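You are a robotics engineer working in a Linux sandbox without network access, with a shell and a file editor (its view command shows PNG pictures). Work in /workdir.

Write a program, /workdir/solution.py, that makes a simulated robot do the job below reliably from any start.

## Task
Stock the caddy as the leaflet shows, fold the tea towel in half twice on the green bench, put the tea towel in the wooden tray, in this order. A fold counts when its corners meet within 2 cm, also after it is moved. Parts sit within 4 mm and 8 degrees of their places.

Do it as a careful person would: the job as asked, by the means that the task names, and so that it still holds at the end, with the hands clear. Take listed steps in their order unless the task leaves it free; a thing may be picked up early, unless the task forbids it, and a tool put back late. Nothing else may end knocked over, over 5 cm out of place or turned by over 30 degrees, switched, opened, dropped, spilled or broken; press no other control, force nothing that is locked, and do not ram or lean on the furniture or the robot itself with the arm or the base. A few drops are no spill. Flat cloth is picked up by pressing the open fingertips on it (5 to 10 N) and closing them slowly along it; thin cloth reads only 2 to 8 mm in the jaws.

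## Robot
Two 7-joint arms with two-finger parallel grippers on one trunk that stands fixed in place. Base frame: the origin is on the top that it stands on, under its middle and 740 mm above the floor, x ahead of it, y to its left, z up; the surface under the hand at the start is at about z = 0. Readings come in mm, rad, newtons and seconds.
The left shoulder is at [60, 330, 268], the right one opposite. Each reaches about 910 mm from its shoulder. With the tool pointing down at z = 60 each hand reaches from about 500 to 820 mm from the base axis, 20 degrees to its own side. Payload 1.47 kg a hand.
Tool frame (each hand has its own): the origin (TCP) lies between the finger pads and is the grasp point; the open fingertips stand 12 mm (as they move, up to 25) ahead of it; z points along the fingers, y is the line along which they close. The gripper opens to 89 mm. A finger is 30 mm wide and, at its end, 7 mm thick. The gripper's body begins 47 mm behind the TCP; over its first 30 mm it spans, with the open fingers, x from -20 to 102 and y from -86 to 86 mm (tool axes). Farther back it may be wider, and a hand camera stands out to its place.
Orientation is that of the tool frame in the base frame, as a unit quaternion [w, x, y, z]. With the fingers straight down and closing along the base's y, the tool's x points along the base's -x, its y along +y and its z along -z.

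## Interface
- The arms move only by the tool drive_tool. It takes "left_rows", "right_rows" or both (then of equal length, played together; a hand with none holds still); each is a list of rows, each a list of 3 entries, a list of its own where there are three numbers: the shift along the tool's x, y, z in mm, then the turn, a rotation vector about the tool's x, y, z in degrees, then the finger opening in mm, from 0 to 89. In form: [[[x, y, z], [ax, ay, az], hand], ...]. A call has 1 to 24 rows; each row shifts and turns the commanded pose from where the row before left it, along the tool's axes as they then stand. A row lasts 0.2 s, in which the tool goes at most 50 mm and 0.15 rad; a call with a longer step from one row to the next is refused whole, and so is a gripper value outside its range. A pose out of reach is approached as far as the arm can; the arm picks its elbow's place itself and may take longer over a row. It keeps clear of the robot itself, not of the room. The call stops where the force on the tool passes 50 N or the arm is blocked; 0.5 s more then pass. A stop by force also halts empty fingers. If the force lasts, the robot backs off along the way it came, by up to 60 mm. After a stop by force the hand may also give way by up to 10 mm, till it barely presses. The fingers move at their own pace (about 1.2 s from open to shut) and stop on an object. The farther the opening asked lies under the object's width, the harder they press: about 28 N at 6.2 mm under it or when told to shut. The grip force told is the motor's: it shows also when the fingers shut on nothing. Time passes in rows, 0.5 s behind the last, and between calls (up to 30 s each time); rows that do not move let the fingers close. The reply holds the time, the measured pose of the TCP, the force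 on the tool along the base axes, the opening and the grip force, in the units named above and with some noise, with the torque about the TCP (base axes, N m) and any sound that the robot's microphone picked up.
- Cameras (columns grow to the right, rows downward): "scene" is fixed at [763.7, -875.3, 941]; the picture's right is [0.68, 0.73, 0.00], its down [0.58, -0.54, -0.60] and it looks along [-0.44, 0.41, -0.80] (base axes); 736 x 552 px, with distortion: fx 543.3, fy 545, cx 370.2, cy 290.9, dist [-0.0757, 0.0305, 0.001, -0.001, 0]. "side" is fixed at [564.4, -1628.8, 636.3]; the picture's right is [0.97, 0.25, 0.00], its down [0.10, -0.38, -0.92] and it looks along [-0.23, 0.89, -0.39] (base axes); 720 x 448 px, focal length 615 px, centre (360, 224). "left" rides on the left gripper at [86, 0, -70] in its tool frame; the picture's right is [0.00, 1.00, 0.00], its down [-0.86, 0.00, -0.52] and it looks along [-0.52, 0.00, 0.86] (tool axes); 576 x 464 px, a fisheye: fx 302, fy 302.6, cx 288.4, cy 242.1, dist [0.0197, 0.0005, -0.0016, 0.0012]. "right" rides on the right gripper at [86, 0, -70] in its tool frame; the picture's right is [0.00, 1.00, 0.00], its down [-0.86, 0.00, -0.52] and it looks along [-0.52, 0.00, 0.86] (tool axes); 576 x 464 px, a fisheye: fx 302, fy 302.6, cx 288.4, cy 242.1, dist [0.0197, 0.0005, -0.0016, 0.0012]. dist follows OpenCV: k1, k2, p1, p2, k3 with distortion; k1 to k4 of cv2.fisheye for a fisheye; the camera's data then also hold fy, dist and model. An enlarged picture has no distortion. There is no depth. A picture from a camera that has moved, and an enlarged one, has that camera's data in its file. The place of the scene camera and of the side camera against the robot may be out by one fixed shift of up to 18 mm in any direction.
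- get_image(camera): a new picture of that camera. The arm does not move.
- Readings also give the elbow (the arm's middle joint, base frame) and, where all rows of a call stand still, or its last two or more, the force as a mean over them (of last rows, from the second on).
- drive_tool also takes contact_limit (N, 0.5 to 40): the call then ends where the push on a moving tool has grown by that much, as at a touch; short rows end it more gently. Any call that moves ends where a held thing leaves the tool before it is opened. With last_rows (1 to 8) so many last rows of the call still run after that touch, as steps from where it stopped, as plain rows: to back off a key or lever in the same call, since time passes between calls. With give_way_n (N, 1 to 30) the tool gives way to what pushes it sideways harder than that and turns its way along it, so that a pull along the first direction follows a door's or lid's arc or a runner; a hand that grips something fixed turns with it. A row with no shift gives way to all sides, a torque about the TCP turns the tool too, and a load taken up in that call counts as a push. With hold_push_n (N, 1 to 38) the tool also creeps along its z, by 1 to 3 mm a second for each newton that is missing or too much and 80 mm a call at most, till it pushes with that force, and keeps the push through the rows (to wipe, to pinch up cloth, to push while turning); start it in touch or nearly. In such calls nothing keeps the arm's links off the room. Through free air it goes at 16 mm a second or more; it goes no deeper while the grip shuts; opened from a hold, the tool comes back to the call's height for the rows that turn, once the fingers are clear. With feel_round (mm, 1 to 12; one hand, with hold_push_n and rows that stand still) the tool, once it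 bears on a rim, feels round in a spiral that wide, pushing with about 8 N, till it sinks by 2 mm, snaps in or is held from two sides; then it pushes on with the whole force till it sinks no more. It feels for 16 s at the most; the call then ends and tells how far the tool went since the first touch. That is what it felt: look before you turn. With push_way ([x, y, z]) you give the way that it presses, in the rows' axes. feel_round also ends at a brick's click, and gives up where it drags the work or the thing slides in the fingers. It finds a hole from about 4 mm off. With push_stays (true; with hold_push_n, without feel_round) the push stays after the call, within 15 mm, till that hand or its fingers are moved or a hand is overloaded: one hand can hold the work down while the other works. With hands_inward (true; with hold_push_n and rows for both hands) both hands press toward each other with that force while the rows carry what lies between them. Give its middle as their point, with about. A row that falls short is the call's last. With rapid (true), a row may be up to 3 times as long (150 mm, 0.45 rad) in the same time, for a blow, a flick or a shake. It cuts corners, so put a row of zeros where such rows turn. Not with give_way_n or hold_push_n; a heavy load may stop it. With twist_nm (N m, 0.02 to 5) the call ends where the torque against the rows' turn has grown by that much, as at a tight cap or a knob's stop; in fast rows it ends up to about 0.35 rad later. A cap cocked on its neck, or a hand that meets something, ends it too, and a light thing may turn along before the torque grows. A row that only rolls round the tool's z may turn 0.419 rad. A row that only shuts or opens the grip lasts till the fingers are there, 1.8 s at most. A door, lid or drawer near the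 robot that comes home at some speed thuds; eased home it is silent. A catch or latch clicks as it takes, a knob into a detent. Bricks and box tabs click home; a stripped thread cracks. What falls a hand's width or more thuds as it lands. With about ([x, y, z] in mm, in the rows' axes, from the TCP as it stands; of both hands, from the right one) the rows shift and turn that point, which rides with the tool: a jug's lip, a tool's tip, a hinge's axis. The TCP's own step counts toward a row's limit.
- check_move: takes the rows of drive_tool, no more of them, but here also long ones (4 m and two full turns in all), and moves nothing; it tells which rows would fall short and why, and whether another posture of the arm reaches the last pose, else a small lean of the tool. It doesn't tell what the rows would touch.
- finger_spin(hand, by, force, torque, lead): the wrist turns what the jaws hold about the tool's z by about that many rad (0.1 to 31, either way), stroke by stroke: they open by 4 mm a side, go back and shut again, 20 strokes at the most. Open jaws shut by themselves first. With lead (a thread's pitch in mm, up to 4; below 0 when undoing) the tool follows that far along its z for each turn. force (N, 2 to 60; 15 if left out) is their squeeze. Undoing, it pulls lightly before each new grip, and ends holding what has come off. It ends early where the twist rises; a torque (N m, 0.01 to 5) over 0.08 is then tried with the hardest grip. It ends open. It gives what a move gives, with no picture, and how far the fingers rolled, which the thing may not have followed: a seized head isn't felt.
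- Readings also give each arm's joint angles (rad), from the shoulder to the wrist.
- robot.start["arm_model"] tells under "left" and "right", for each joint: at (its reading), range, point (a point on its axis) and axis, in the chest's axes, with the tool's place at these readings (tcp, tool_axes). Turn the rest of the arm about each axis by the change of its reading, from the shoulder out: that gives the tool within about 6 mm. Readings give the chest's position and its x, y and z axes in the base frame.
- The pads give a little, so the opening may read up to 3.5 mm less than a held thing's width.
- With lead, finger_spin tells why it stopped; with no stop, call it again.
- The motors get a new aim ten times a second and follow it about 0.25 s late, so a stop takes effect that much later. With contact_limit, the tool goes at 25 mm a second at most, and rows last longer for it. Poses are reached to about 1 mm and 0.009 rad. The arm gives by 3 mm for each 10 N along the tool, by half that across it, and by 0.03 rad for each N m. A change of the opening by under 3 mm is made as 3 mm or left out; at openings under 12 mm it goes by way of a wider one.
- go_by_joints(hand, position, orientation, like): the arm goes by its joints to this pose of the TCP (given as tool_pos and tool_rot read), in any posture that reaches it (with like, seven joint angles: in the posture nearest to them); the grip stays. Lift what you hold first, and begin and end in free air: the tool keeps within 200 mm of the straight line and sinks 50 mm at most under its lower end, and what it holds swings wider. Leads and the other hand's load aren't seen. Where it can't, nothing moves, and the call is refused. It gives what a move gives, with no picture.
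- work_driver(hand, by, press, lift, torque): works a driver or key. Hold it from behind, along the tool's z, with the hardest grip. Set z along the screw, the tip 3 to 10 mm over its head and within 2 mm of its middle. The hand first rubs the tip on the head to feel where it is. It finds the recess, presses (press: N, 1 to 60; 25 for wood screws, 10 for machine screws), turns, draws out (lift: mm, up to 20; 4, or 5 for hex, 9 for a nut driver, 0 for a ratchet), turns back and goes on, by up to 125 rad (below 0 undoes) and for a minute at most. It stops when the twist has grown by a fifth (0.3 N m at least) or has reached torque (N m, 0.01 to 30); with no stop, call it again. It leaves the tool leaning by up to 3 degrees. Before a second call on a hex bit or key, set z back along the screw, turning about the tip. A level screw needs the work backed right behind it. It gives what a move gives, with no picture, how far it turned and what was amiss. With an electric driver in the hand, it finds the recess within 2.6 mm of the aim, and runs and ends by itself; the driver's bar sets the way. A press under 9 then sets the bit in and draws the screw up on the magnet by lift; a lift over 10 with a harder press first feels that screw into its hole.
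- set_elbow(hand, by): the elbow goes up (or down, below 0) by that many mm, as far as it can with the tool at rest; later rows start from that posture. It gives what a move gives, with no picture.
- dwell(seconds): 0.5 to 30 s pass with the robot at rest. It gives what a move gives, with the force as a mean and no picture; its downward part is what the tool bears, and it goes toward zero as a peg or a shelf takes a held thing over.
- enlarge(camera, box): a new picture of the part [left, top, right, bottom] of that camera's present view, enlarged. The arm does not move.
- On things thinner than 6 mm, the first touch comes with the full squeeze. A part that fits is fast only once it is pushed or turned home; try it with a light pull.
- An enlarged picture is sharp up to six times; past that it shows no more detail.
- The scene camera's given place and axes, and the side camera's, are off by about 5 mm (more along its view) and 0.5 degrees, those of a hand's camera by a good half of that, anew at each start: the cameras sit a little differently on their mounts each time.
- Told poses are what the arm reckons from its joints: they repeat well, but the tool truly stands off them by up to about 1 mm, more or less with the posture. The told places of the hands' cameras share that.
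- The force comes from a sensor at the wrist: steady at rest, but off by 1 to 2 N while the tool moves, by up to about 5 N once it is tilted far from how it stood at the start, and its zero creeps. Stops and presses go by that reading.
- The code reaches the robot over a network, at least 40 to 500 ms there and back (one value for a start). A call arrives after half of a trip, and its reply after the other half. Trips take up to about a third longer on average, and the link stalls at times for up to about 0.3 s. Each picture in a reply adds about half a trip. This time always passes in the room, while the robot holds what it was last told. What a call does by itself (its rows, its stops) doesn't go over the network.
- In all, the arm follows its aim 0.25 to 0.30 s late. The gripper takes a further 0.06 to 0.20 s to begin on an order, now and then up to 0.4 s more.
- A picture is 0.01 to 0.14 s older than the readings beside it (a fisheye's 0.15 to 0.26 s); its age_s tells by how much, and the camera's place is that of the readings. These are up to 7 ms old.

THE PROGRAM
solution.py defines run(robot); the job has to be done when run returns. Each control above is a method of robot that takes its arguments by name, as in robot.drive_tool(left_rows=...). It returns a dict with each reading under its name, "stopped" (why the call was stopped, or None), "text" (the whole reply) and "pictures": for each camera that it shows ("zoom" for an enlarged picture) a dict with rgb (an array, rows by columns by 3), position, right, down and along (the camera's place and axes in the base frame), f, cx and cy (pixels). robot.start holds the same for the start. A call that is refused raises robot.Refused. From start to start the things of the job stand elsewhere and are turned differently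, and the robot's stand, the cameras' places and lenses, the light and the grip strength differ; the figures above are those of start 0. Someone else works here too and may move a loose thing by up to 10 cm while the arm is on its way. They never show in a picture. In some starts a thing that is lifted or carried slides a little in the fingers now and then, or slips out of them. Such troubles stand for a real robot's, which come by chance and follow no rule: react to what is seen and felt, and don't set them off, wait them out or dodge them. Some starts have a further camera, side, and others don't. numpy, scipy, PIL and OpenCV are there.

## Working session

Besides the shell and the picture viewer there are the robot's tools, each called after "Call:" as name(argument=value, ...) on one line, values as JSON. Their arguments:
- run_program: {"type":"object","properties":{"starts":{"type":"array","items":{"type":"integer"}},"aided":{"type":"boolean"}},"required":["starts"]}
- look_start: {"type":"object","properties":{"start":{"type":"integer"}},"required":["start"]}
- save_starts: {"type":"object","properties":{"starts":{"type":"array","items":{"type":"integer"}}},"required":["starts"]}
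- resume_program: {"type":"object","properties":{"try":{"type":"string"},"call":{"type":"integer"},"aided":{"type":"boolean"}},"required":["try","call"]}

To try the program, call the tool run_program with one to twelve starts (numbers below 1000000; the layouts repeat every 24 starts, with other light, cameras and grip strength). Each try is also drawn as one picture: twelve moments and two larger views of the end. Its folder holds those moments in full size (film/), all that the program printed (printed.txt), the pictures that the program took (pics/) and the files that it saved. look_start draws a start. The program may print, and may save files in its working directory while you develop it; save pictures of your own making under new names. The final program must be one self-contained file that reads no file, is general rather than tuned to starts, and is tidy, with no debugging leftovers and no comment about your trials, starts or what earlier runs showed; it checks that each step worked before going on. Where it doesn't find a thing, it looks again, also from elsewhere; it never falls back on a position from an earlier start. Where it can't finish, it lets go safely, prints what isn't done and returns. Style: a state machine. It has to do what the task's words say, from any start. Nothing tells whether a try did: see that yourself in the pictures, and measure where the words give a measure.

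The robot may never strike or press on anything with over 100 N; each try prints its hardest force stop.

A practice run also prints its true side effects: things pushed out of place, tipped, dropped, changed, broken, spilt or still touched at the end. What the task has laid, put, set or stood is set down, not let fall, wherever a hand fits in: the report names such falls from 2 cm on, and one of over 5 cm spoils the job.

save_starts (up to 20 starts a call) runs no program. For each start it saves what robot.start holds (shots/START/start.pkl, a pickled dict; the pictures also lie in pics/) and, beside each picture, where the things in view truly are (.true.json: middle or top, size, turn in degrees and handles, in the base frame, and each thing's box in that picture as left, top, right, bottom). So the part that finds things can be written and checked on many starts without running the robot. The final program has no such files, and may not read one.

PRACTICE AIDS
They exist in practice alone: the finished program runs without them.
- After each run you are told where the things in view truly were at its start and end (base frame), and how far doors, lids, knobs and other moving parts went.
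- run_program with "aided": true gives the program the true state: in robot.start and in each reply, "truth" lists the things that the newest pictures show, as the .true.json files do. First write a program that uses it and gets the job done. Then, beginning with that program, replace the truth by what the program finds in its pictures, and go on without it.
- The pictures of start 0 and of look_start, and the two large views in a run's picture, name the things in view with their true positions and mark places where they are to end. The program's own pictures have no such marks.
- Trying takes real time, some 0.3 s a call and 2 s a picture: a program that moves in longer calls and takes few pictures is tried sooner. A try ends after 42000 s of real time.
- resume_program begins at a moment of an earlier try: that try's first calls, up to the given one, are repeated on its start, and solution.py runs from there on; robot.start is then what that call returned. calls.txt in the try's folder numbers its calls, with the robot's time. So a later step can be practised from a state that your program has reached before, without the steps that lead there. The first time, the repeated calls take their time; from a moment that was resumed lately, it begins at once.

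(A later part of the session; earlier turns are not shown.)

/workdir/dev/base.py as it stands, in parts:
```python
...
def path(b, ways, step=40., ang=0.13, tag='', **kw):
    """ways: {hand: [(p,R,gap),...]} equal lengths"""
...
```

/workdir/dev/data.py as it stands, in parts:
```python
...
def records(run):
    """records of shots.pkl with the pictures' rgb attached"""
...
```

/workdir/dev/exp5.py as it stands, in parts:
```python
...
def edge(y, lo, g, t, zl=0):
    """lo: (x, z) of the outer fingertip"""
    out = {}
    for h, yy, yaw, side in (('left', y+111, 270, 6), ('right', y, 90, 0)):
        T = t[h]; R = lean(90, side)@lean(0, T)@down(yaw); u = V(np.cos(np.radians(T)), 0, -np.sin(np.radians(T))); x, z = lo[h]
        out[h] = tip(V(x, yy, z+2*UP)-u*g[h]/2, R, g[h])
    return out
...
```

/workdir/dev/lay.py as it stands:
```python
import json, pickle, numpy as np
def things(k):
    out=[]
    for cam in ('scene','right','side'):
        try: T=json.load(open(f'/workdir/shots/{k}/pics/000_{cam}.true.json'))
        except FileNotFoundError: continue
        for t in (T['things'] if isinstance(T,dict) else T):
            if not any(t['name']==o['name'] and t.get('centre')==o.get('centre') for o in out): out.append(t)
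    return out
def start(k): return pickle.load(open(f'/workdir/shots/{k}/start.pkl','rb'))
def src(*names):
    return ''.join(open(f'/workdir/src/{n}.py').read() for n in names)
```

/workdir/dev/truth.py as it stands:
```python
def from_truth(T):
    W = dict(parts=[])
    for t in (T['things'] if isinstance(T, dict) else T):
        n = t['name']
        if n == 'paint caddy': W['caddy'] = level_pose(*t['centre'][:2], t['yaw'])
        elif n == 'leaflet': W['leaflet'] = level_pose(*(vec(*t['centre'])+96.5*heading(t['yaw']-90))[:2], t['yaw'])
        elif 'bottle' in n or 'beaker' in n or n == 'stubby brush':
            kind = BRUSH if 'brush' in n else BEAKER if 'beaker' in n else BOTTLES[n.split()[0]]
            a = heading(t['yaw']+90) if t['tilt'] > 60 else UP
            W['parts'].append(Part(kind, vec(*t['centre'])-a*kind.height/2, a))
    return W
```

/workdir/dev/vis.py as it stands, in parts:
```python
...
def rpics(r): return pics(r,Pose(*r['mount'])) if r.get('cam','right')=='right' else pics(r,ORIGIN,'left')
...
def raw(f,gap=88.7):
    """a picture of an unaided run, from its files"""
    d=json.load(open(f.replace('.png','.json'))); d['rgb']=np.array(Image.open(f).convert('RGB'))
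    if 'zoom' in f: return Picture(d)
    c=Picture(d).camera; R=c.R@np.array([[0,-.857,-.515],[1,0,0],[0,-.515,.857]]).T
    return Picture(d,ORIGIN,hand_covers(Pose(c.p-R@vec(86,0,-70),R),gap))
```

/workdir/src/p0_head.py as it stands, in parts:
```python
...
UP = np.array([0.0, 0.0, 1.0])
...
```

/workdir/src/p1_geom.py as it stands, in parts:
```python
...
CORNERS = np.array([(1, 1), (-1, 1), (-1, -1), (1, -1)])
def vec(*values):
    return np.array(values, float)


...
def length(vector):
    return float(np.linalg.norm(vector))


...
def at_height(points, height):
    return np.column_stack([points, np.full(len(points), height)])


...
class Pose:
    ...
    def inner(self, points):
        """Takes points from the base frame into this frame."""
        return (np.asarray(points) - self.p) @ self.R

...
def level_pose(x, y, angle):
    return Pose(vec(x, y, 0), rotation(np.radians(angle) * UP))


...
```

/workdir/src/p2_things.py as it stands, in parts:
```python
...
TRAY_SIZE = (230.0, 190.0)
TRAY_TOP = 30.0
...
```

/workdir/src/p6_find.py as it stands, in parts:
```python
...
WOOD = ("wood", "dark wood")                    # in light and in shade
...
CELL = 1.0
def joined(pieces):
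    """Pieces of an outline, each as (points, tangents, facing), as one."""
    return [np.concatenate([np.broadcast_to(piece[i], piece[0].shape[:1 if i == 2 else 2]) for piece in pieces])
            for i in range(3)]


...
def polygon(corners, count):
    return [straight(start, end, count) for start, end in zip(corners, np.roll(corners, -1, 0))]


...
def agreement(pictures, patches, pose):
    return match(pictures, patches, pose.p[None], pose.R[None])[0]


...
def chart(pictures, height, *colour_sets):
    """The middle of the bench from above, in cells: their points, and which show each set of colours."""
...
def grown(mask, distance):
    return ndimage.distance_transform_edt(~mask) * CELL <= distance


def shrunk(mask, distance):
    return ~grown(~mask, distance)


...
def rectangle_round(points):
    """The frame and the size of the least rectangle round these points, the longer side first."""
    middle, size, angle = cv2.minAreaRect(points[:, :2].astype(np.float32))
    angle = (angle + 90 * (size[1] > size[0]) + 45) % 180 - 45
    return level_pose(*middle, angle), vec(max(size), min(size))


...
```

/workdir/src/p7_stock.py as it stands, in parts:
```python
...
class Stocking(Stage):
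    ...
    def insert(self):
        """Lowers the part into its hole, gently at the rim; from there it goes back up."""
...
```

```bash
cd /workdir && cat src/p7_stock.py src/p4_move.py
```

```text
# --------------------------------------------------------------------------- stocking the caddy

HAND = "right"
LEFT_HALF_TURNED = Pose(vec(510, 70, 270), hanging(-90))        # its wrist turns this way round only
LEFT_AT_REST = Pose(vec(530, 220, 230), hanging(0))
HOME = Pose(vec(370, -690, 340), hanging(0, 4, 0))
HOME_JOINTS = (0.42, 0.65, -1.7, 1.6, 0.51, 1.67, -1.28)        # the elbow is swung forward
TURNED_LOOKOUTS = [Pose(vec(210, -690, 320), hanging(180)), Pose(vec(290, -760, 300), hanging(-90))]
LOOKOUTS = [HOME, *[Pose(vec(x, y, 330), hanging(side)) for x, y, side in (
    (390, -540, 0), (300, -820, 0), (220, -680, 0), (460, -720, 0), (380, -340, 0), (290, -760, -90))]]
CAMERA_PLACE = vec(86, 0, -70)                                  # in the tool frame
SHIFTS_AT_THE_RIM = (0, 0, 1.2, -1.2, 0, 2.4, -2.4, 3.6)        # along the camera's line of sight


class Stage:
    """A part of the job as a state machine. Each state returns the next one, and the last None."""

    def __init__(self, arms, eyes, kinematics):
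        self.arms, self.eyes, self.kinematics = arms, eyes, kinematics

    def obstacles(self):
        raise NotImplementedError

    def travel(self, goal, opening=89):
        """Takes the empty hand to a pose by a free way, if there is one."""
        here = self.arms.pose(HAND)
        if length(here.p - goal.p) < 5 and length(turn_of(here.R.T @ goal.R)) < 0.03:
            return True
        found = route(self.kinematics, self.arms.joints(HAND), here, goal, self.arms.opening[HAND], self.obstacles())
        if found:
            late = np.arange(len(found[0])) >= len(found[0]) // 2
            self.arms.follow({HAND: found[0]}, np.where(late, opening, self.arms.opening[HAND]))
        return bool(found)

    def look_round(self, lookouts):
        """Yields the views gathered so far, from one lookout after the other."""
        views = []
        for pose in lookouts:
            if self.travel(pose):
                views.append(self.eyes.look())
                yield views


class Stocking(Stage):
    def __init__(self, arms, eyes, kinematics):
        super().__init__(arms, eyes, kinematics)
        self.caddy = self.leaflet = None
        self.plan = {}          # the kind of part for each hole, in the leaflet's order of steps
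        self.filled = []        # holes that have their part
        self.loose = []         # parts that are not in the caddy
        self.snags = []         # points at which the fingers met something unforeseen
        self.part = self.hole = self.foot = self.grasp = self.load = self.way = None
        self.width, self.misses = 0.0, 0

    # ---- what is known of the bench

    @property
    def free_holes(self):
        return [hole for hole in HOLES if hole not in self.filled]

    def parts(self, but=None):
        stocked = [seated(self.plan[hole], self.caddy, hole) for hole in self.filled]
        return stocked + [part for part in self.loose if part is not but]

    def obstacles(self, but=None):
        fixed = [caddy_skin(self.caddy), leaflet_skin(self.leaflet)] if self.leaflet else [np.zeros((0, 3))]
        return np.vstack(fixed + self.snags + [part.skin() for part in self.parts(but)])

    def unhidden(self, views, part):
        """The views without what stands in front of this part."""
        def in_front(view):
            return [other.skin() for other in self.parts()
                    if 12 < length(other.middle - part.middle)
                    and length((other.middle - view.camera.p)[:2]) < length((part.middle - view.camera.p)[:2])
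                    and other.lean < 30]

        return [view.without(in_front(view)) for view in views]

    def is_stocked(self, views, hole):
        wanted = seated(self.plan[hole].beyond(hole.depth + 2), self.caddy, hole)
        views = self.unhidden(views, wanted)
        part, support = fit_part(views, wanted, (5, 4, 3, 2), (1.5, 1.5, 2, 1.5, 1.5, 0.01))
        fit = support * agreement(views, part_patches(part.kind), part.frame)
        shoulder = 0.7 * part.kind.height
        return (fit > GOOD_FIT * (0.45 if hole in self.filled else 1.3)
                and length(part.at(shoulder) - wanted.at(shoulder)) < 7)

    def take_stock(self, views):
        """Finds the caddy and all parts anew; tells the names of those that the views don't show."""
        bare = [view.without([part.skin() for part in self.parts()]) for view in views]
        caddy, fit = fit_caddy(bare, self.caddy, self.free_holes, (6, 4, 3, 2))
        if fit < GOOD_FIT:
            caddy, fit = find_shifted_caddy(views, self.caddy, self.free_holes)
        if fit < GOOD_FIT:
            return ["caddy"]
        self.caddy = caddy
        filled = [hole for hole in self.plan if self.is_stocked(views, hole)]
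        wanted, loose = [kind for hole, kind in self.plan.items() if hole not in filled], []
        for known in self.loose:
            part, fit = refit(self.unhidden(views, known), known, (5, 4, 3, 2))
            if fit > GOOD_FIT and part.kind in wanted:
                wanted.remove(part.kind)
                loose.append(part if length((part.middle - known.middle)[:2]) > 4 else known)
        for kind in list(wanted) if len(views) > 1 else ():
            twins = [part for part in loose + [seated(self.plan[h], caddy, h) for h in filled] if part.kind is kind]
            others = [view.without([twin.skin() for twin in twins]) for view in views]
            part, fit = find_part(others, kind, caddy)
            if fit <= GOOD_FIT:
                part, fit = find_wedged(others, kind, caddy)
            if fit > GOOD_FIT:
                wanted.remove(kind)
                loose.append(part)
        if not wanted:
            self.filled, self.loose = filled, loose
        return [kind.name for kind in wanted]

    def free_spots(self, view):
        """A few places, in easy reach, where the bench is seen to be bare and nothing stands near."""
        spots = at_height(grid(*[np.arange(low, high, 30) for low, high in zip(*RIGHT_SIDE)]), 0)
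        cells = view.cells(spots[:, None] + 45 * circle(16))
        spots = spots[(view.shows(("green",), cells) * view.clear[cells]).mean(1) > 0.9]
        room = np.linalg.norm(spots[:, None, :2] - self.obstacles()[:, :2], axis=2).min(1)
        stretch = np.abs(np.linalg.norm(spots - self.kinematics.points[0], axis=1) - 560)
        return [spots[i] for i in np.argsort(0.4 * stretch - np.minimum(room, 110))[:3] if room[i] > 50]

    # ---- moves

    def go_home(self):
        if self.travel(HOME):
            self.arms.take_posture(HAND, HOME_JOINTS)

    def holds_part(self):
        return self.load is not None and abs(self.arms.gap(HAND) - self.width) < 4

    def check_hold(self):
        if not self.holds_part():
            raise Trouble(f"the {self.part.kind.name} is not in the fingers")

    def look_at_load(self, also=()):
        """Measures how the part sits in the fingers; gives the pictures, which also show points."""
        view, tool = self.eyes.look(), self.arms.pose(HAND)
        pictures = [view, self.eyes.zoom(view, np.vstack([self.load.carried_by(tool).skin(), *also]))]
        load, fit = fit_load(pictures, tool, self.load)
        self.check_hold()
        if fit < GOOD_FIT:
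            raise Trouble(f"the {load.kind.name} can't be made out in the fingers")
        self.load = load
        return [picture.without([part.skin() for part in [load.carried_by(tool), *self.parts(self.part)]])
                for picture in pictures]

    def let_go(self):
        self.arms.grip(HAND, self.width + 8)
        self.load = None
        self.arms.move(HAND, *way_off(self.arms.pose(HAND))[1:], step=20)

    def take_on(self, errands, hole):
        """Plans the best of these errands, each a part and the point for its foot, if one works."""
        choice = choose_grasp(self.kinematics, self.arms.joints(HAND), self.arms.pose(HAND),
                              [(part, foot, self.obstacles(part)) for part, foot in errands])
        if choice:
            self.part, self.foot, self.grasp, self.way = choice
            self.hole, self.misses, self.width = hole, 0, grip_width(self.part.relative_to(self.grasp))
        return bool(choice)

    # ---- states

    def get_bearings(self):
        """Finds the leaflet and the caddy, on which the camera's mount is measured as well."""
        self.arms.move("left", LEFT_HALF_TURNED, LEFT_AT_REST)
        self.eyes.mount = ORIGIN
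        for views in self.look_round(TURNED_LOOKOUTS + LOOKOUTS):
            if len(views) > len(TURNED_LOOKOUTS):
                caddy, mount, fit = calibrate(views, find_empty_caddy(views)[0])
                views = [Picture(view.data, mount, view.covers) for view in views]
                leaflet, leaflet_fit = find_leaflet(views)
                if fit > EXACT_FIT and leaflet_fit > GOOD_FIT:
                    self.caddy, self.leaflet, self.eyes.mount = caddy, leaflet, mount
                    self.go_home()
                    return self.read_leaflet
        raise Trouble("the caddy or the leaflet is not to be seen")

    def read_leaflet(self):
        plan = self.leaflet.outer(on_plan(CORNERS * CADDY_SIZE / 2))
        for views in self.look_round([Pose(vec(360, plan[:, 1].mean() + aside, 320), hanging(0, 8, 0))
                                      for aside in (0, -80, 80)]):
            close = self.eyes.zoom(views[-1], plan)
            bottles = read_plan(close, fit_leaflet([close], self.leaflet, (6, 4, 2))[0])
            if bottles:
                self.plan = {**dict.fromkeys(BRUSH_HOLES[::-1], BRUSH), BEAKER_HOLE: BEAKER,
                             **dict(zip(BOTTLE_HOLES, bottles))}
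                return self.survey
        raise Trouble("the plan on the leaflet can't be read")

    def survey(self):
        missing = ["way to a lookout"]
        self.go_home()
        for views in self.look_round(LOOKOUTS):
            missing = self.take_stock(views)
            if not missing:
                return self.choose if self.free_holes else None
        raise Trouble("not found: " + ", ".join(missing))

    def choose(self):
        """Plans the next part's way into the caddy; failing that, makes room for it."""
        self.go_home()
        kind = next(kind for hole, kind in self.plan.items() if hole not in self.filled)
        parts = [part for part in self.loose if part.kind is kind]
        for hole in [hole for hole in self.plan if self.plan[hole] is kind and hole not in self.filled]:
            if self.take_on([(part, seated(kind, self.caddy, hole).foot) for part in parts], hole):
                return self.approach

        def distance(other):
            return distance_to_line(other.skin(), parts[0].foot, parts[0].at(kind.height + 100))

        near = [other for other in self.loose if other.kind not in (kind, BRUSH) and distance(other) < 100]
        spots = self.free_spots(self.eyes.look())
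        for other in sorted(near, key=distance) + parts * (kind is not BRUSH):
            if self.take_on([(other, spot) for spot in spots], None):
                return self.approach
        self.snags = []
        raise Trouble(f"there is no way to bring the {kind.name} into the caddy")

    def approach(self):
        """Goes over the part and makes sure where it is."""
        self.arms.follow({HAND: self.way}, self.width + JAW_PLAY)
        view = self.eyes.look()
        pictures = self.unhidden([view, self.eyes.zoom(view, self.part.skin())], self.part)
        part, fit = fit_close_up(*pictures, self.part)
        if fit < GOOD_FIT:
            raise Trouble(f"the {part.kind.name} is no longer where it was seen")
        turn = rotation(swing(self.part.axis, part.axis)) if part.lean > 3 else np.eye(3)
        self.grasp = Pose(part.middle + turn @ (self.grasp.p - self.part.middle), turn @ self.grasp.R)
        self.loose = [part if other is self.part else other for other in self.loose]
        self.part = part
        return self.pick

    def pick(self):
        self.arms.move(HAND, over(self.grasp, APPROACH - 15), step=15)
        if self.arms.feel(HAND, self.grasp, 5, 6) > 5:
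            opening = self.arms.gap(HAND)
            self.snags.append(self.arms.pose(HAND).outer([(0, side * (opening / 2 + 4), fingertip(opening))
                                                          for side in (-1, 1)]))
            raise Trouble(f"the fingers met something on their way to the {self.part.kind.name}")
        self.arms.grip(HAND, self.width - 7)
        self.load = self.part.relative_to(self.grasp)
        self.check_hold()
        self.arms.move(HAND, lifted(self.grasp, self.load), step=15)
        self.look_at_load()
        return self.carry

    def carry(self):
        obstacles = self.obstacles(self.part)
        way = way_to_land(self.kinematics, self.arms.joints(HAND), self.arms.pose(HAND), self.load,
                          landings(self.load, self.foot, obstacles, TIGHT_ROOM), obstacles)
        if way is None:
            raise Trouble(f"there is no way to set the {self.part.kind.name} down as it is held")
        self.arms.follow({HAND: way})
        return self.line_up if self.hole else self.set_aside

    def set_aside(self):
        self.look_at_load()
        landing = standing(self.load, self.foot, self.arms.pose(HAND).R)
        self.arms.move(HAND, landing.raised(50), landing.raised(20), step=10)
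        self.arms.feel(HAND, landing.raised(-2), 2, 4)
        self.loose = [Part(part.kind, self.foot, UP) if part is self.part else part for part in self.loose]
        self.let_go()
        return self.survey

    def line_up(self):
        """Sees the part and its hole in the same pictures, and brings the one over the other."""
        pictures = self.look_at_load([mouth_of(self.caddy, self.hole) + self.hole.radius * circle(8)])
        caddy, fit = fit_caddy(pictures, self.caddy, self.free_holes, (6, 4, 3, 2, 1))
        if fit < GOOD_FIT:
            raise Trouble("the caddy is no longer where it was seen")
        self.caddy, self.foot = caddy, seated(self.part.kind, caddy, self.hole).foot
        here = self.arms.pose(HAND)
        held, landing = self.load.carried_by(here), standing(self.load, self.foot, here.R)
        if held.lean > 6:
            self.arms.move(HAND, here.raised(20))
            return self.carry
        if held.lean > 2:
            self.arms.move(HAND, above(landing, self.load), step=5)
            return self.line_up
        self.arms.move(HAND, landing.raised(self.hole.depth + 5), step=5)
        return self.insert

    def insert(self):
        """Lowers the part into its hole, gently at the rim; from there it goes back up."""
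        here, depth = self.arms.pose(HAND), self.hole.depth
        sight = heading(angle_of(self.foot - here.outer(CAMERA_PLACE)))
        landing = standing(self.load, self.foot + SHIFTS_AT_THE_RIM[self.misses] * sight, here.R)
        way = stepped([here, landing.raised(depth + 2.5), landing.raised(depth - 8)], 1.0)
        self.arms.play({HAND: way}, contact_limit=3)
        left = length(self.arms.pose(HAND).p - landing.p)
        if left < depth - 4.5 and self.holds_part():
            left = self.arms.feel(HAND, self.arms.pose(HAND).raised(-left), 3, 7)
        self.check_hold()
        if left < 8:
            return self.release
        self.arms.move(HAND, above(self.arms.pose(HAND), self.load), step=5)
        self.misses += 1
        if self.misses == len(SHIFTS_AT_THE_RIM):
            raise Trouble(f"the {self.part.kind.name} does not go into its hole")
        return self.line_up

    def release(self):
        self.loose = [part for part in self.loose if part is not self.part]
        self.filled.append(self.hole)
        self.snags = []
        self.let_go()
        return self.survey

    def recover(self):
        """Puts a part that is still held back where it was, and gets the hand clear."""
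        here = self.arms.pose(HAND)
        if self.holds_part():
            self.arms.move(HAND, here.raised(max(0.0, 70 - self.load.carried_by(here).foot[2])), step=15)
            back = route(self.kinematics, self.arms.joints(HAND), self.arms.pose(HAND), lifted(self.grasp, self.load),
                         self.width, self.obstacles(self.part), self.load)
            if back:
                self.arms.follow({HAND: back[0]})
            self.arms.feel(HAND, self.grasp if back else self.arms.pose(HAND).raised(-200), 3, 5)
            self.let_go()
        elif here.p[2] < 200:
            if self.load:
                self.arms.grip(HAND, self.width + 8)
            self.arms.move(HAND, over(here, 200 - here.p[2]), step=20)
        self.load = None
        return self.survey if self.plan else self.get_bearings


# -------------------------------------------------------------------------------------- motion

class Arms:
    """Drives the tools along poses and keeps the latest readings."""

    def __init__(self, robot):
        self.robot, self.reading = robot, robot.start
        self.opening = {hand: min(89.0, self.gap(hand)) for hand in HANDS}

    def pose(self, hand):
        w, x, y, z = self.reading[f"{hand}_tool_rot"]
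        return Pose(vec(*self.reading[f"{hand}_tool_pos"]), Rotation.from_quat([x, y, z, w]).as_matrix())

    def joints(self, hand):
        return vec(*self.reading[f"{hand}_joint angles"])

    def gap(self, hand):
        return self.reading[f"{hand}_finger_gap"]

    def play(self, ways, openings=None, **options):
        """Plays poses, one a row, for each hand; tells why the robot stopped early, or None."""
        rows = {}
        for hand, poses in ways.items():
            asked = np.broadcast_to(self.opening[hand] if openings is None else openings, len(poses))
            rows[hand] = [[a.inner(b.p).tolist(), np.degrees(turn_of(a.R.T @ b.R)).tolist(), float(opening)]
                          for a, b, opening in zip([self.pose(hand), *poses], poses, asked)]
        count = len(next(iter(rows.values())))
        for chunk in np.array_split(np.arange(count), -(-count // 24)):
            self.reading = self.robot.drive_tool(
                **{f"{hand}_rows": rows[hand][chunk[0]:chunk[-1] + 1] for hand in rows}, **options)
            self.opening.update({hand: rows[hand][chunk[-1]][2] for hand in rows})
            if self.reading["stopped"]:
                break
        return self.reading["stopped"]

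    def follow(self, ways, openings=None, **options):
        """Plays poses through free air; the hands have to arrive."""
        stopped = self.play(ways, openings, **options)
        for hand, poses in ways.items():
            if stopped or length(self.pose(hand).p - poses[-1].p) > 8:
                raise Trouble(stopped or f"the {hand} hand fell short of its aim")

    def move(self, hand, *poses, step=40.0, opening=None, **options):
        self.follow({hand: stepped([self.pose(hand), *poses], step)}, opening, **options)

    def feel(self, hand, pose, step, limit):
        """Goes toward a pose until the hand meets something; tells how far it stayed away."""
        self.play({hand: stepped([self.pose(hand), pose], step)}, contact_limit=limit)
        return length(self.pose(hand).p - pose.p)

    def grip(self, hand, opening):
        """Moves the fingers alone, and tells where they have come to rest."""
        self.play({hand: [self.pose(hand)] * 2}, opening)
        return self.gap(hand)

    def take_posture(self, hand, joints, play=0.3):
        """Swings the elbow, with the tool high and free, to be near these joints if it can."""
        pose = self.pose(hand)
        if np.abs(self.joints(hand) - joints).max() > play:
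            with contextlib.suppress(self.robot.Refused):
                self.reading = self.robot.go_by_joints(
                    hand=hand, position=pose.p.tolist(), like=list(joints),
                    orientation=np.roll(Rotation.from_matrix(pose.R).as_quat(), 1).tolist())
```

```bash
cd /workdir && cat src/p5_pic.py src/p0_head.py; cat dev/vis.py dev/log.py
```

```text
# ------------------------------------------------------------------------------------ pictures

# Logarithms of red over green, blue over green and brightness, counted from the bench's green:
# their means and their spreads.
COLOURS = {
    "green": ((0.0, 0.0, -0.1), (0.06, 0.06, 0.6)),
    "white": ((0.24, 0.14, 0.2), (0.08, 0.11, 0.45)),
    "black": ((0.15, 0.05, -1.1), (0.14, 0.16, 0.4)),
    "wood": ((0.51, -0.18, 0.15), (0.09, 0.12, 0.35)),
    "dark wood": ((0.55, -0.19, -0.9), (0.12, 0.14, 0.5)),
    "yellow": ((0.41, -0.85, 0.3), (0.10, 0.35, 0.4)),
    "orange": ((0.88, -0.70, 0.3), (0.18, 0.35, 0.5)),
    "red": ((1.0, 0.13, 0.2), (0.25, 0.12, 0.5)),
    "purple": ((0.58, 0.79, -0.1), (0.18, 0.25, 0.6)),
    "blue": ((-0.4, 0.42, -0.1), (0.24, 0.16, 0.7))}


class Picture:
    """A picture and its camera; mount is the camera's true pose within its told one."""

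    def __init__(self, data, mount=ORIGIN, covers=()):
        self.data, self.covers = data, covers
        self.rgb = cv2.GaussianBlur(data["rgb"].astype(np.float32), (0, 0), 0.6)
        told = Pose(vec(*data["position"]), np.column_stack([data["right"], data["down"], data["along"]]))
        self.camera = Pose(told.outer(mount.p), told.R @ mount.R)
        self.focal, self.centre = vec(data["f"], data.get("fy", data["f"])), vec(data["cx"], data["cy"])

    def without(self, covers):
        """The same picture, but for what these clouds of points cover."""
        other = copy.copy(self)
        other.likeness, other.covers = self.likeness, [*self.covers, *covers]
        vars(other).pop("clear", None)
        return other

    def project(self, points):
        x, y, z = np.moveaxis(self.camera.inner(points), -1, 0)
        model, k = self.data.get("model"), self.data.get("dist")
        if model == "fisheye":
            radius = np.maximum(np.hypot(x, y), 1e-9)
            angle = np.minimum(np.arctan2(radius, z), 1.5)
            scale = angle * np.polyval([*k[::-1], 1], angle ** 2) / radius
            x, y = x * scale, y * scale
        else:
            x, y = x / np.maximum(z, 1), y / np.maximum(z, 1)
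            if model:
                square = np.minimum(x * x + y * y, 2)
                scale = np.polyval([k[4], k[1], k[0], 1], square)
                x, y = (x * scale + 2 * k[2] * x * y + k[3] * (square + 2 * x * x),
                        y * scale + k[2] * (square + 2 * y * y) + 2 * k[3] * x * y)
        return np.stack([x, y], -1) * self.focal + self.centre

    def cells(self, points):
        """The row and the column at which points show, or of the border where they lie outside."""
        pixels = np.clip(self.project(points) + 0.5, 0, vec(*self.rgb.shape[1::-1]) - 1).astype(int)
        return pixels[..., 1], pixels[..., 0]

    @cached_property
    def clear(self):
        """Where the picture shows the room: not its border, its dark corners or what covers it."""
        mask = np.zeros(self.rgb.shape[:2], np.uint8)
        mask[3:-3, 3:-3] = 1
        if self.data.get("model") == "fisheye":
            rows, columns = np.indices(mask.shape)
            mask[np.hypot(columns - self.centre[0], rows - self.centre[1]) > 1.05 * self.focal[0]] = 0
        for points in self.covers:
            cv2.fillConvexPoly(mask, cv2.convexHull(self.project(points).clip(-9e3, 9e3).astype(np.int32)), 0)
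        return mask.astype(bool)

    @cached_property
    def likeness(self):
        """For each pixel and each of the COLOURS, how sure it is to have that colour."""
        red, green, blue = np.moveaxis(np.log(self.rgb + 8), -1, 0)
        traits = np.dstack([red - green, blue - green, np.maximum(red, np.maximum(green, blue))])
        bench = traits[(traits[..., 0] < -0.1) & (traits[..., 1] < -0.1) & (green > 4)]
        traits -= np.median(bench, 0) if len(bench) > 2000 else (-0.19, -0.26, 5.0)
        distances = np.dstack([(((traits - mean) / spread) ** 2).sum(2) for mean, spread in COLOURS.values()])
        odds = (1 + distances / 8) ** -6
        return (odds / (odds.sum(2, keepdims=True) + 2e-3)).astype(np.float32)

    def shows(self, colours, cells=(slice(None), slice(None))):
        """How sure these cells, or all, are to have one of the colours."""
        return sum(self.likeness[(*cells, list(COLOURS).index(colour))] for colour in colours)

    def edges(self, points, tangents, reach):
        """The picture's edges within reach (mm) of these points.

        Gives a pixel on each edge, the edge's normal in the picture, and whether there is one.
        """
        pixels = self.project(points)
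        along = unit(self.project(points + 0.2 * tangents) - pixels + 1e-9)
        normals = along[:, ::-1] * (1, -1)
        span = np.maximum(reach * self.focal[0] / np.linalg.norm(points - self.camera.p, axis=1), 1.5)
        offsets = np.arange(-int(span.max()) - 4, int(span.max()) + 5.0)
        lines = pixels[:, None] + offsets[:, None] * normals[:, None]
        profiles = np.mean([cv2.remap(self.rgb, (lines + shift * along[:, None]).astype(np.float32), None,
                                      cv2.INTER_LINEAR, borderMode=cv2.BORDER_REPLICATE) for shift in (-2, 0, 2)], 0)
        slopes = np.linalg.norm(ndimage.gaussian_filter1d(profiles, 0.9, axis=1, order=1), axis=2)
        before, at, after = slopes[:, :-2], slopes[:, 1:-1], slopes[:, 2:]
        places = offsets[1:-1] + 0.5 * (after - before) / np.maximum(2 * at - before - after, 1e-6)
        strength = at / (profiles.mean((1, 2))[:, None] + 40)
        peaks = (at >= before) & (at > after) & (strength > 0.025) & (np.abs(places) < span[:, None])
        merit = peaks * np.minimum(strength, 0.2) ** 0.5 * np.exp(-np.minimum((places / span[:, None]) ** 2, 9))
        best = np.take_along_axis(places * peaks, merit.argmax(1)[:, None], 1)
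        return pixels + best * normals, normals, peaks.any(1)


def fit_edges(pictures, outline, spreads, reaches):
    """Fits values, which start at zero, so that an outline lies on the pictures' edges.

    outline(values, picture) gives points, their tangents and which of them face the camera.
    Returns the values and the share of the outline that lies on edges.
    """
    spreads = np.asarray(spreads, float)
    values, support = np.zeros(len(spreads)), 0.0
    for reach in reaches:
        errors, slopes, slack, expected = [np.zeros(0)], [np.zeros((0, len(values)))], [np.zeros(0)], 1
        for picture in pictures:
            points, tangents, facing = outline(values, picture)
            used = np.flatnonzero(facing & picture.clear[picture.cells(points)])
            if not len(used):
                continue
            expected += len(used)
            pixels, normals, found = picture.edges(points[used], tangents[used], reach)
            scale = np.linalg.norm(points[used] - picture.camera.p, axis=1) / picture.focal[0]
            noise = np.hypot(0.12, 0.6 * scale)
            misses = np.array([((picture.project(outline(values + step, picture)[0][used]) - pixels) * normals).sum(1)
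                               for step in np.vstack([0 * values, 0.01 * np.diag(spreads)])]) * scale / noise
            errors.append(misses[0, found])
            slopes.append((misses[1:] - misses[0]).T[found] / 0.01)
            slack.append(np.maximum(1.0, 0.25 * reach / noise[found]))
        errors, slopes, slack = np.concatenate(errors), np.vstack(slopes), np.concatenate(slack)
        change = np.zeros(len(values))
        for _ in range(6):
            weights = (1 + ((errors + slopes @ change) / slack) ** 2 / 2) ** -2 / slack ** 2
            change = -np.linalg.solve((slopes.T * weights) @ slopes + np.eye(len(values)),
                                      (slopes.T * weights) @ errors + values / spreads)
        values = values + change * spreads
        support = (np.abs(errors + slopes @ change) < 2).sum() / expected
    return values, support


def match(pictures, patches, places, axes):
    """How well coloured patches agree with the pictures, at each of many poses of their frame.

    A patch is (colours, points, normals). Each patch has to agree; what can't be seen counts little.
    """
    scores = np.ones(len(places))
    for colours, points, normals in patches:
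        points = points @ axes.transpose(0, 2, 1) + places[:, None]
        normals = np.broadcast_to(normals, points.shape[1:]) @ axes.transpose(0, 2, 1)
        agreed, weight = 0.0, 0.0
        for picture in pictures:
            cells = picture.cells(points)
            seen = np.clip(3 * (unit(picture.camera.p - points) * normals).sum(2) - 0.5, 0, 1) * picture.clear[cells]
            agreed += (seen * picture.shows(colours, cells)).mean(1)
            weight += seen.mean(1)
        scores *= (agreed + 0.005) / (weight + 0.02)
    return scores ** (1 / len(patches))


def hand_covers(pose, opening):
    """Points round the fingers and the body of a hand, which hide things from its camera."""
    boxes = hand_boxes(opening)[:5]
    boxes[:4, 0, 1] = opening / 2 - 2
    lattice = np.array(list(itertools.product(np.linspace(0, 1, 5), repeat=3)))
    return [pose.outer((low + lattice * (high - low)) * (1, side, 1)) for low, high in boxes for side in (-1, 1)]


def search(pictures, patches, posture, area, step, turns):
    """Where in an area (its least and greatest x and y) these patches match best: (pose, score).

    Their frame keeps the posture's height and slant. It is tried wherever the first patch's
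    colour shows, at steps (mm) and turned by each angle of a range.
    """
    pivot = posture.outer(patches[0][1]).mean(0)
    spots = at_height(grid(*[np.arange(low, high, step) for low, high in zip(*area)]), pivot[2])
    votes = 0
    for picture in pictures:
        cells, shown = picture.cells(spots), picture.shows(patches[0][0]) * picture.clear > 0.7
        votes += picture.clear[cells] * np.where(ndimage.maximum_filter(shown, 13)[cells], 2, -1)

    def poses(trials):
        spins = Rotation.from_rotvec(np.outer(np.radians(trials[:, 2]), UP)).as_matrix()
        return spins @ (posture.p - pivot) + at_height(trials[:, :2], pivot[2]), spins @ posture.R

    def scores(trials):
        batches = np.array_split(trials, len(trials) // 2000 + 1)
        return np.concatenate([match(pictures, patches, *poses(batch)) for batch in batches])

    trials = np.array([(x, y, angle) for x, y, _ in spots[votes > 0] for angle in turns] or [pivot])
    seeds, dice = trials[np.argsort(-scores(trials))[:16]], np.random.default_rng(0)
    for scale in (0.8, 0.6, 0.4, 0.3, 0.2):
        trials = seeds[:, None] + scale * dice.normal(size=(len(seeds), 30, 3)) * (step, step, turns.step)
        trials[:, 0] = seeds
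        marks = scores(trials.reshape(-1, 3)).reshape(len(seeds), -1)
        seeds = trials[np.arange(len(seeds)), marks.argmax(1)]
    places, axes = poses(seeds[[marks.max(1).argmax()]])
    return Pose(places[0], axes[0]), marks.max()


class Eyes:
    """Takes pictures with the hands' cameras; only the right one's true mount is worked out."""

    def __init__(self, robot, arms):
        self.robot, self.arms, self.mount = robot, arms, ORIGIN

    def look(self, hand="right"):
        time.sleep(0.2)     # a picture lags behind the arm
        return Picture(self.robot.get_image(camera=hand)["pictures"][hand], self.mount if hand == "right" else ORIGIN,
                       hand_covers(self.arms.pose(hand), self.arms.gap(hand)))

    def zoom(self, view, points):
        """An enlarged picture of the part of the present view in which these points lie."""
        pixels, size = view.project(points), vec(*view.rgb.shape[1::-1])
        half = np.clip(np.ptp(pixels, axis=0).max() / 2 + 14, 48, size.min() / 2 - 2)
        middle = np.clip((pixels.min(0) + pixels.max(0)) / 2, half, size - half)
        box = np.r_[middle - half, middle + half].astype(int).tolist()
        return Picture(self.robot.enlarge(camera="right", box=box)["pictures"]["zoom"], self.mount, view.covers)


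"""Stocks the paint caddy, folds the tea towel in half twice and lays it in the wooden tray.

Two state machines do the job, one after the other: Stocking and Folding. They find things in the
pictures of the hands' cameras, first by colour and then by fitting outlines to edges. A state that
sees or feels something amiss raises Trouble; the machine then lets go, gets clear and looks anew.

Lengths are in mm and angles in degrees, in the base frame, unless said otherwise.
"""
import contextlib
import copy
import itertools
import time
from dataclasses import dataclass, replace
from functools import cached_property

import cv2
import numpy as np
from scipy import ndimage, stats
from scipy.spatial.transform import Rotation

HANDS = ("left", "right")
UP = np.array([0.0, 0.0, 1.0])


class Trouble(Exception):
    """A step did not work out; the message says what was seen or felt."""


import sys, time; sys.path.insert(0,'/workdir/dev')
from lay import *; from data import *
exec(''.join(open(f).read() for f in sorted(glob.glob('/workdir/src/p[0-8]*.py')))); exec(open('/workdir/dev/truth.py').read())
from PIL import ImageDraw
def tool(r,h='right'):
    w,x,y,z=r['reading'][h+'_tool_rot']; return Pose(vec(*r['reading'][h+'_tool_pos']),Rotation.from_quat([x,y,z,w]).as_matrix())
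def pics(r,mount=ORIGIN,h='right'):
    return [Picture(rgb(p),mount,hand_covers(tool(r,h),r['reading'][h+'_finger_gap'])) for p in r['pics']]
PAL=np.array([(0,160,0),(255,255,255),(20,20,20),(200,140,80),(110,60,20),(255,230,0),(255,120,0),(220,0,40),(150,0,220),(0,130,255)],float)
def classes(P):
    L=P.likeness; im=L@PAL[:L.shape[2]]+(1-L.sum(2,keepdims=True))*vec(128,128,128); im[~P.clear]*=.5; return im.astype(np.uint8)
def draw(P,*outs,s=1):
    im=P.data['rgb'].copy(); im[~P.clear]=im[~P.clear]//2+60; im=Image.fromarray(im).resize((im.shape[1]*s,im.shape[0]*s),Image.BICUBIC); d=ImageDraw.Draw(im)
    for o,c in zip(outs,['red','cyan','yellow','magenta','lime','white','blue']*9):
        pts=o[0][o[2]] if isinstance(o,(tuple,list)) else o
        for u,v in (P.project(pts)+.5)*s: d.ellipse((u-1.2,v-1.2,u+.8,v+.8),fill=c)
    return np.array(im)
def sheet(ims,cols,out='/workdir/tmp/a.png',S=1):
    h=max(i.shape[0] for i in ims); w=max(i.shape[1] for i in ims); M=np.zeros((h*-(-len(ims)//cols),w*cols,3),np.uint8)
    for n,i in enumerate(ims): M[n//cols*h:n//cols*h+i.shape[0],n%cols*w:n%cols*w+i.shape[1]]=i
    Image.fromarray(M).resize((int(M.shape[1]*S),int(M.shape[0]*S)),Image.LANCZOS).save(out)
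CAL=pickle.load(open('/workdir/tmp/cal.pkl','rb')) if os.path.exists('/workdir/tmp/cal.pkl') else {}
def mount(k): return Pose(*CAL[k][2:])
def kind_of(n): return BRUSH if n=='brush' else BEAKER if n=='beaker' else BOTTLES[n.split()[0]]
def unplain(x):
    if isinstance(x,tuple) and x and isinstance(x[0],str):
        if x[0]=='Pose': return Pose(x[1],x[2])
        if x[0]=='Part': return Part(kind_of(x[1]),x[2],x[3])
        if x[0]=='Cloth': return Cloth(Pose(x[1],x[2]),x[3])
        if x[0]=='Hole': return HOLES[x[1]]
        if x[0]=='Kind': return kind_of(x[1])
    if isinstance(x,dict): return {unplain(k):unplain(v) for k,v in x.items()}
    if isinstance(x,list): return [unplain(v) for v in x]
    return x
def job(r,cls=None):
    S=(cls or Stocking).__new__(cls or Stocking); vars(S).update(unplain(pickle.loads(r['job']))); return S
def rpics(r): return pics(r,Pose(*r['mount'])) if r.get('cam','right')=='right' else pics(r,ORIGIN,'left')
np.set_printoptions(suppress=True,precision=2,linewidth=200)
def ortho(P,x0,x1,y0,y1,z=0,s=2.0,marks=()):
    """top view: up = +x, left = +y"""
    xs=np.arange(x1,x0,-1/s); ys=np.arange(y1,y0,-1/s); pts=at_height(grid(xs,ys),z).reshape(len(xs),len(ys),3)
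    im=cv2.remap(P.data['rgb'],P.project(pts).astype(np.float32),None,cv2.INTER_CUBIC)
    for m,c in zip(marks,[(0,0,255),(0,255,255),(255,0,255),(255,255,0),(0,0,0)]):
        for p in np.atleast_2d(m):
            p=np.r_[p,z][:3]; c0=P.camera.p; q=c0+(p-c0)*(c0[2]-z)/(c0[2]-p[2]); cv2.circle(im,(int((y1-q[1])*s),int((x1-q[0])*s)),1 if len(np.atleast_2d(m))>8 else 2,c,-1)
    return im
def tcorners(r): return np.array([t['own_corners'] for t in r['truth'] if t['name']=='tea towel'][0])
def raw(f,gap=88.7):
    """a picture of an unaided run, from its files"""
    d=json.load(open(f.replace('.png','.json'))); d['rgb']=np.array(Image.open(f).convert('RGB'))
    if 'zoom' in f: return Picture(d)
    c=Picture(d).camera; R=c.R@np.array([[0,-.857,-.515],[1,0,0],[0,-.515,.857]]).T
    return Picture(d,ORIGIN,hand_covers(Pose(c.p-R@vec(86,0,-70),R),gap))

# ---- dev logging
import pickle as _pk, builtins as _b
def log(*a):
    with open('log.txt', 'a') as f: _b.print(*a, file=f)
print = lambda *a: log('## PRINT', *a)
np.set_printoptions(suppress=True, precision=2, linewidth=200)
SHOTS = []; CTX = {}
def _rec(robot, name):
    f = getattr(robot, name)
    def g(**k):
        r = f(**k); A = CTX.get('arms')
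        if name in ('get_image', 'enlarge'):
            T = r.get('truth'); T = T['things'] if isinstance(T, dict) else T
            ps = [{k: v for k, v in p.items() if k != 'rgb'} for p in r['pictures'].values()]
            if name == 'enlarge' and SHOTS and k['camera'] == 'right': SHOTS[-1]['pics'] += ps
            elif k['camera'] in HANDS:
                J = CTX.get('job'); m = CTX['eyes'].mount
                SHOTS.append(dict(tag=CTX.get('state'), cam=k['camera'], truth=T, reading={k: v for k, v in A.reading.items() if k not in ('truth', 'pictures')}, pics=ps, mount=(m.p, m.R), job=_pk.dumps(plain({k: v for k, v in vars(J).items() if k not in ('arms', 'eyes', 'kinematics', 'way', 'fixtures')}))))
            _pk.dump(SHOTS, open('shots.pkl', 'wb')); log('   pic', len(SHOTS)-1, name, k['camera'])
            towel(r)
        else:
            hs = [h for h in HANDS if h+'_rows' in k or k.get('hand') == h]
            log('  ', name[:5], r['clock'], *['%s n%d %s F%s g%s(%s) q%s' % (h[0], len(k.get(h+'_rows', [])), r[h+'_tool_pos'], r[h+'_wrist_force'], r[h+'_finger_gap'], r[h+'_finger_force'], np.round(r[h+'_joint angles'], 1).tolist()) for h in hs], (r['stopped'] or '')[:90], 'HEARD' if 'heard' in r['text'] else '')
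            towel(r)
        return r
    return g
def towel(r):
    T = r.get('truth'); T = T['things'] if isinstance(T, dict) else T
    for t in T or []:
        if t['name'] == 'tea towel' and type(CTX.get('job')).__name__ == 'Folding' and t['own_corners'] != CTX.get('corners'):
            CTX['corners'] = t['own_corners']; c = np.array(t['own_corners']); d = np.linalg.norm(c[:, None]-c[None], axis=2)
            log('     TOWEL', CTX['state'], c.round().astype(int).tolist(), 'd01 %.0f d23 %.0f max %.0f' % (d[0, 1], d[2, 3], d.max()), 'top', t['top_z'], t['centre'])
def plain(x):
    if isinstance(x, Pose): return ('Pose', x.p, x.R)
    if isinstance(x, Part): return ('Part', x.kind.name, x.foot, x.axis)
    if isinstance(x, Cloth): return None
    if isinstance(x, Hole): return ('Hole', HOLES.index(x))
    if isinstance(x, Kind): return ('Kind', x.name)
    if isinstance(x, dict): return {plain(k): plain(v) for k, v in x.items()}
    if isinstance(x, list): return [plain(v) for v in x]
    return x if isinstance(x, (int, float, str, np.ndarray, type(None), tuple)) else None
class Spy:
    def __init__(s, robot):
        s.start, s.Refused = robot.start, robot.Refused
        for n in ('drive_tool', 'go_by_joints', 'get_image', 'enlarge', 'dwell', 'set_elbow'): setattr(s, n, _rec(robot, n))
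def _state(cls, n):
    f = getattr(cls, n)
    def g(self):
        CTX.update(state=n, job=self, arms=self.arms, eyes=self.eyes); log('>>', n, self.arms.reading['clock'], getattr(getattr(getattr(self, 'part', None), 'kind', None), 'name', '') if n in ('approach', 'insert', 'set_aside') else '')
        return f(self)
    g.__name__ = n; setattr(cls, n, g)
for _c in [globals()[n] for n in ('Stocking', 'Folding') if n in globals()]:
    _names = list(vars(_c)); _first = _names.index('get_bearings' if _c.__name__ == 'Stocking' else 'begin')
    for _n in _names[_first:]:
        if not _n.startswith('_'): _state(_c, _n)
def _tell(n, show):
    f = globals()[n]
    def g(*a):
        r = f(*a); log('     ', n, *show(r, a)); return r
    globals()[n] = g
_tell('fit_load', lambda r, a: (r[0].foot, r[0].axis, 'd', r[0].foot-a[2].foot, '%.1fdeg fit %.2f' % (angle_between(r[0].axis, a[2].axis), r[1])))
_tell('fit_caddy', lambda r, a: (r[0].p, 'd', r[0].p-a[1].p, 'fit %.2f' % r[1]))
_tell('fit_close_up', lambda r, a: (r[0].middle, 'd', r[0].middle-a[2].middle, 'fit %.2f' % r[1]))
_tell('find_part', lambda r, a: (r[0].kind.name, r[0].middle, '%.0fdeg fit %.2f' % (r[0].lean, r[1])))
_tell('calibrate', lambda r, a: (r[1].p, np.degrees(turn_of(r[1].R)), r[2]))
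_pz = lambda p: p and (p.p, round(angle_of(p.R[:, 0]), 1))
_tell('find_front_edge', lambda r, a: (_pz(r),))
_tell('find_tray', lambda r, a: (_pz(r),))
_tell('find_towel', lambda r, a: r and (_pz(r.pose), r.size.round(), [r.farthest(ORIGIN, *d)[:2].astype(int).tolist() for d in ((1, -.5), (-1, -1))]) or (None,))
if 'Folding' in globals():
    _jut = Folding.watch_jut
    def _jut2(self):
        r = _jut(self); log('      JUT %.1f' % r); return r
    Folding.watch_jut = _jut2
_run = run
def run(robot):
    _run(Spy(robot)); log('## END')
```

```bash
cd /workdir && cat > tmp/m3.py <<'EOF'
import sys,collections; sys.path.insert(0,'/workdir/dev')
from vis import *
def cands(pictures,edge):
    points, wood = chart(pictures, 0.75 * TRAY_TOP, WOOD)
    wood = shrunk(wood & (edge.inner(points)[..., 0] < -5), 1)
    labels, _ = ndimage.label(grown(wood, 4))
    rim = joined(polygon(at_height(CORNERS * (vec(*TRAY_SIZE) / 2 - 6), 0.75 * TRAY_TOP), 20))[0]
    for label in np.flatnonzero(np.bincount(labels[wood]) * CELL ** 2 > 4000):
        pose, size = rectangle_round(points[wood & (labels == label)])
        yield pose,size-TRAY_SIZE-5,agreement(pictures, [(WOOD, rim, UP)], pose)
E=level_pose(520,0,0); O=[]
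def add(tag,P):
    for pose,ds,ag in cands([P],E):
        true=length(pose.p[:2]-(320,10))<40
        if not true and np.abs(ds).max()<45: O.append((np.abs(ds).max(),tag,pose.p[:2].round(),ds.round(),round(ag,2)))
        if true and ag<0.75: print('true',tag,pose.p[:2].round(),ds.round(),round(ag,2))
for run in sorted(glob.glob('/workdir/runs/028_*')):
    n=0
    for r in records(run):
        if r['tag']=='look_over': add(run[-3:]+'look%d'%n,rpics(r)[0]); n+=1
        if r['tag']=='lay_in_tray': add(run[-3:]+'lay',rpics(r)[0])
for run in sorted(glob.glob('/workdir/runs/031_*')):
    for f in sorted(glob.glob(run+'/pics/*right.png'))[-(7 if '113' in run else 3 if '114' in run else 1):]: add(run[-3:]+'end',raw(f))
for o in sorted(O,key=lambda o:o[0]): print(o)
EOF
python3 tmp/m3.py; ls runs | tail -15
```

```text
true 100lay [320.  10.] [-5. -4.] 0.65
true 101lay [321.  14.] [-3. -3.] 0.68
true 102lay [321.  13.] [-3. -3.] 0.66
true 103lay [321.  13.] [-2. -3.] 0.65
true 104lay [320.  12.] [-4. -4.] 0.62
true 105lay [321.  13.] [-3. -4.] 0.64
true 106lay [322.  13.] [-4. -2.] 0.65
true 107lay [321.  12.] [-5. -4.] 0.65
true 108lay [322.  12.] [-3. -3.] 0.6
true 109lay [322.  12.] [-5. -4.] 0.68
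true 110lay [322.  11.] [-4. -4.] 0.65
true 111lay [322.  13.] [-4. -3.] 0.65
(np.float64(4.999969482421875), '113end', array([ 118., -600.]), array([2., 5.]), np.float64(0.46))
(np.float64(5.0), '113end', array([ 118., -600.]), array([2., 5.]), np.float64(0.47))
(np.float64(5.0), '113end', array([ 118., -600.]), array([1., 5.]), np.float64(0.46))
(np.float64(5.0), '113end', array([ 118., -600.]), array([2., 5.]), np.float64(0.46))
(np.float64(5.2879486083984375), '114end', array([ 116., -607.]), array([-4., -5.]), np.float64(0.61))
(np.float64(5.999969482421875), '113end', array([ 118., -599.]), array([1., 6.]), np.float64(0.45))
(np.float64(7.8464813232421875), '113end', array([ 112., -612.]), array([-6.,  8.]), np.float64(0.65))
(np.float64(8.858505249023438), '114end', array([ 117., -605.]), array([-2., -9.]), np.float64(0.62))
(np.float64(12.0), '106look0', array([ 140., -596.]), array([-6., 12.]), np.float64(0.47))
(np.float64(20.0), '117end', array([ 150., -612.]), array([-12., -20.]), np.float64(0.23))
(np.float64(20.013946533203125), '106look3', array([ 162., -600.]), array([-20., -18.]), np.float64(0.24))
(np.float64(20.218368530273438), '106look1', array([ 157., -600.]), array([-20.,  -9.]), np.float64(0.38))
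(np.float64(20.444976806640625), '106look2', array([ 153., -600.]), array([-20.,  -1.]), np.float64(0.39))
(np.float64(21.99993896484375), '118end', array([ 128., -607.]), array([ 22., -10.]), np.float64(0.57))
(np.float64(26.0), '112end', array([ 176., -614.]), array([-26., -22.]), np.float64(0.18))
(np.float64(30.746536254882812), '102look3', array([ 125., -603.]), array([-31., -11.]), np.float64(0.48))
(np.float64(30.896408081054688), '102look2', array([ 125., -603.]), array([-31., -11.]), np.float64(0.48))
(np.float64(31.287948608398438), '102look1', array([ 130., -604.]), array([-31., -20.]), np.float64(0.24))
(np.float64(31.575347900390625), '116end', array([ 141., -644.]), array([-32., -26.]), np.float64(0.15))
(np.float64(32.87847900390625), '113end', array([ 142., -607.]), array([-33., -24.]), np.float64(0.18))
(np.float64(34.0), '101look1', array([ 164., -590.]), array([-14., -34.]), np.float64(0.28))
(np.float64(35.000030517578125), '101look3', array([ 163., -589.]), array([-14., -35.]), np.float64(0.28))
(np.float64(35.74761962890625), '108look0', array([ 190., -606.]), array([-32., -36.]), np.float64(0.14))
(np.float64(35.84678649902344), '110look1', array([ 158., -613.]), array([  2., -36.]), np.float64(0.3))
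(np.float64(36.0), '111look3', array([ 125., -620.]), array([ 15., -36.]), np.float64(0.38))
(np.float64(37.15473937988281), '100look2', array([ 145., -620.]), array([-37., -37.]), np.float64(0.11))
(np.float64(37.876556396484375), '100look1', array([ 143., -619.]), array([-38., -33.]), np.float64(0.11))
(np.float64(38.0), '101look2', array([ 164., -589.]), array([-13., -38.]), np.float64(0.3))
(np.float64(38.111846923828125), '100look3', array([ 146., -620.]), array([-37., -38.]), np.float64(0.11))
(np.float64(38.7161865234375), '108look2', array([ 193., -602.]), array([-26., -39.]), np.float64(0.12))
(np.float64(38.725128173828125), '123end', array([ 174., -605.]), array([-39., -26.]), np.float64(0.14))
(np.float64(39.312103271484375), '108look1', array([ 193., -603.]), array([-27., -39.]), np.float64(0.11))
(np.float64(39.53668212890625), '108look3', array([ 194., -602.]), array([-26., -40.]), np.float64(0.11))
(np.float64(40.0), '111look2', array([ 152., -620.]), array([-40., -36.]), np.float64(0.2))
(np.float64(40.05931091308594), '107look2', array([ 198., -607.]), array([-40., -25.]), np.float64(0.13))
(np.float64(40.06785583496094), '107look1', array([ 204., -608.]), array([-40., -37.]), np.float64(0.12))
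(np.float64(40.532318115234375), '107look3', array([ 199., -607.]), array([-41., -27.]), np.float64(0.14))
(np.float64(41.9129638671875), '103look0', array([ 210., -596.]), array([-23., -42.]), np.float64(0.11))
(np.float64(42.0), '122end', array([ 118., -624.]), array([  0., -42.]), np.float64(0.47))
(np.float64(42.48817443847656), '101look0', array([ 164., -593.]), array([-18., -42.]), np.float64(0.15))
(np.float64(43.0), '120end', array([ 139., -603.]), array([43., -1.]), np.float64(0.44))
(np.float64(44.39640808105469), '115end', array([ 189., -594.]), array([-17., -44.]), np.float64(0.24))
(np.float64(44.7314453125), '107look0', array([ 205., -610.]), array([-45., -43.]), np.float64(0.11))
(np.float64(44.8162841796875), '103look3', array([ 213., -593.]), array([-17., -45.]), np.float64(0.19))
030_start109
030_start110
030_start111
031_start112
031_start113
031_start114
031_start115
031_start116
031_start117
031_start118
031_start119
031_start120
031_start121
031_start122
031_start123
```

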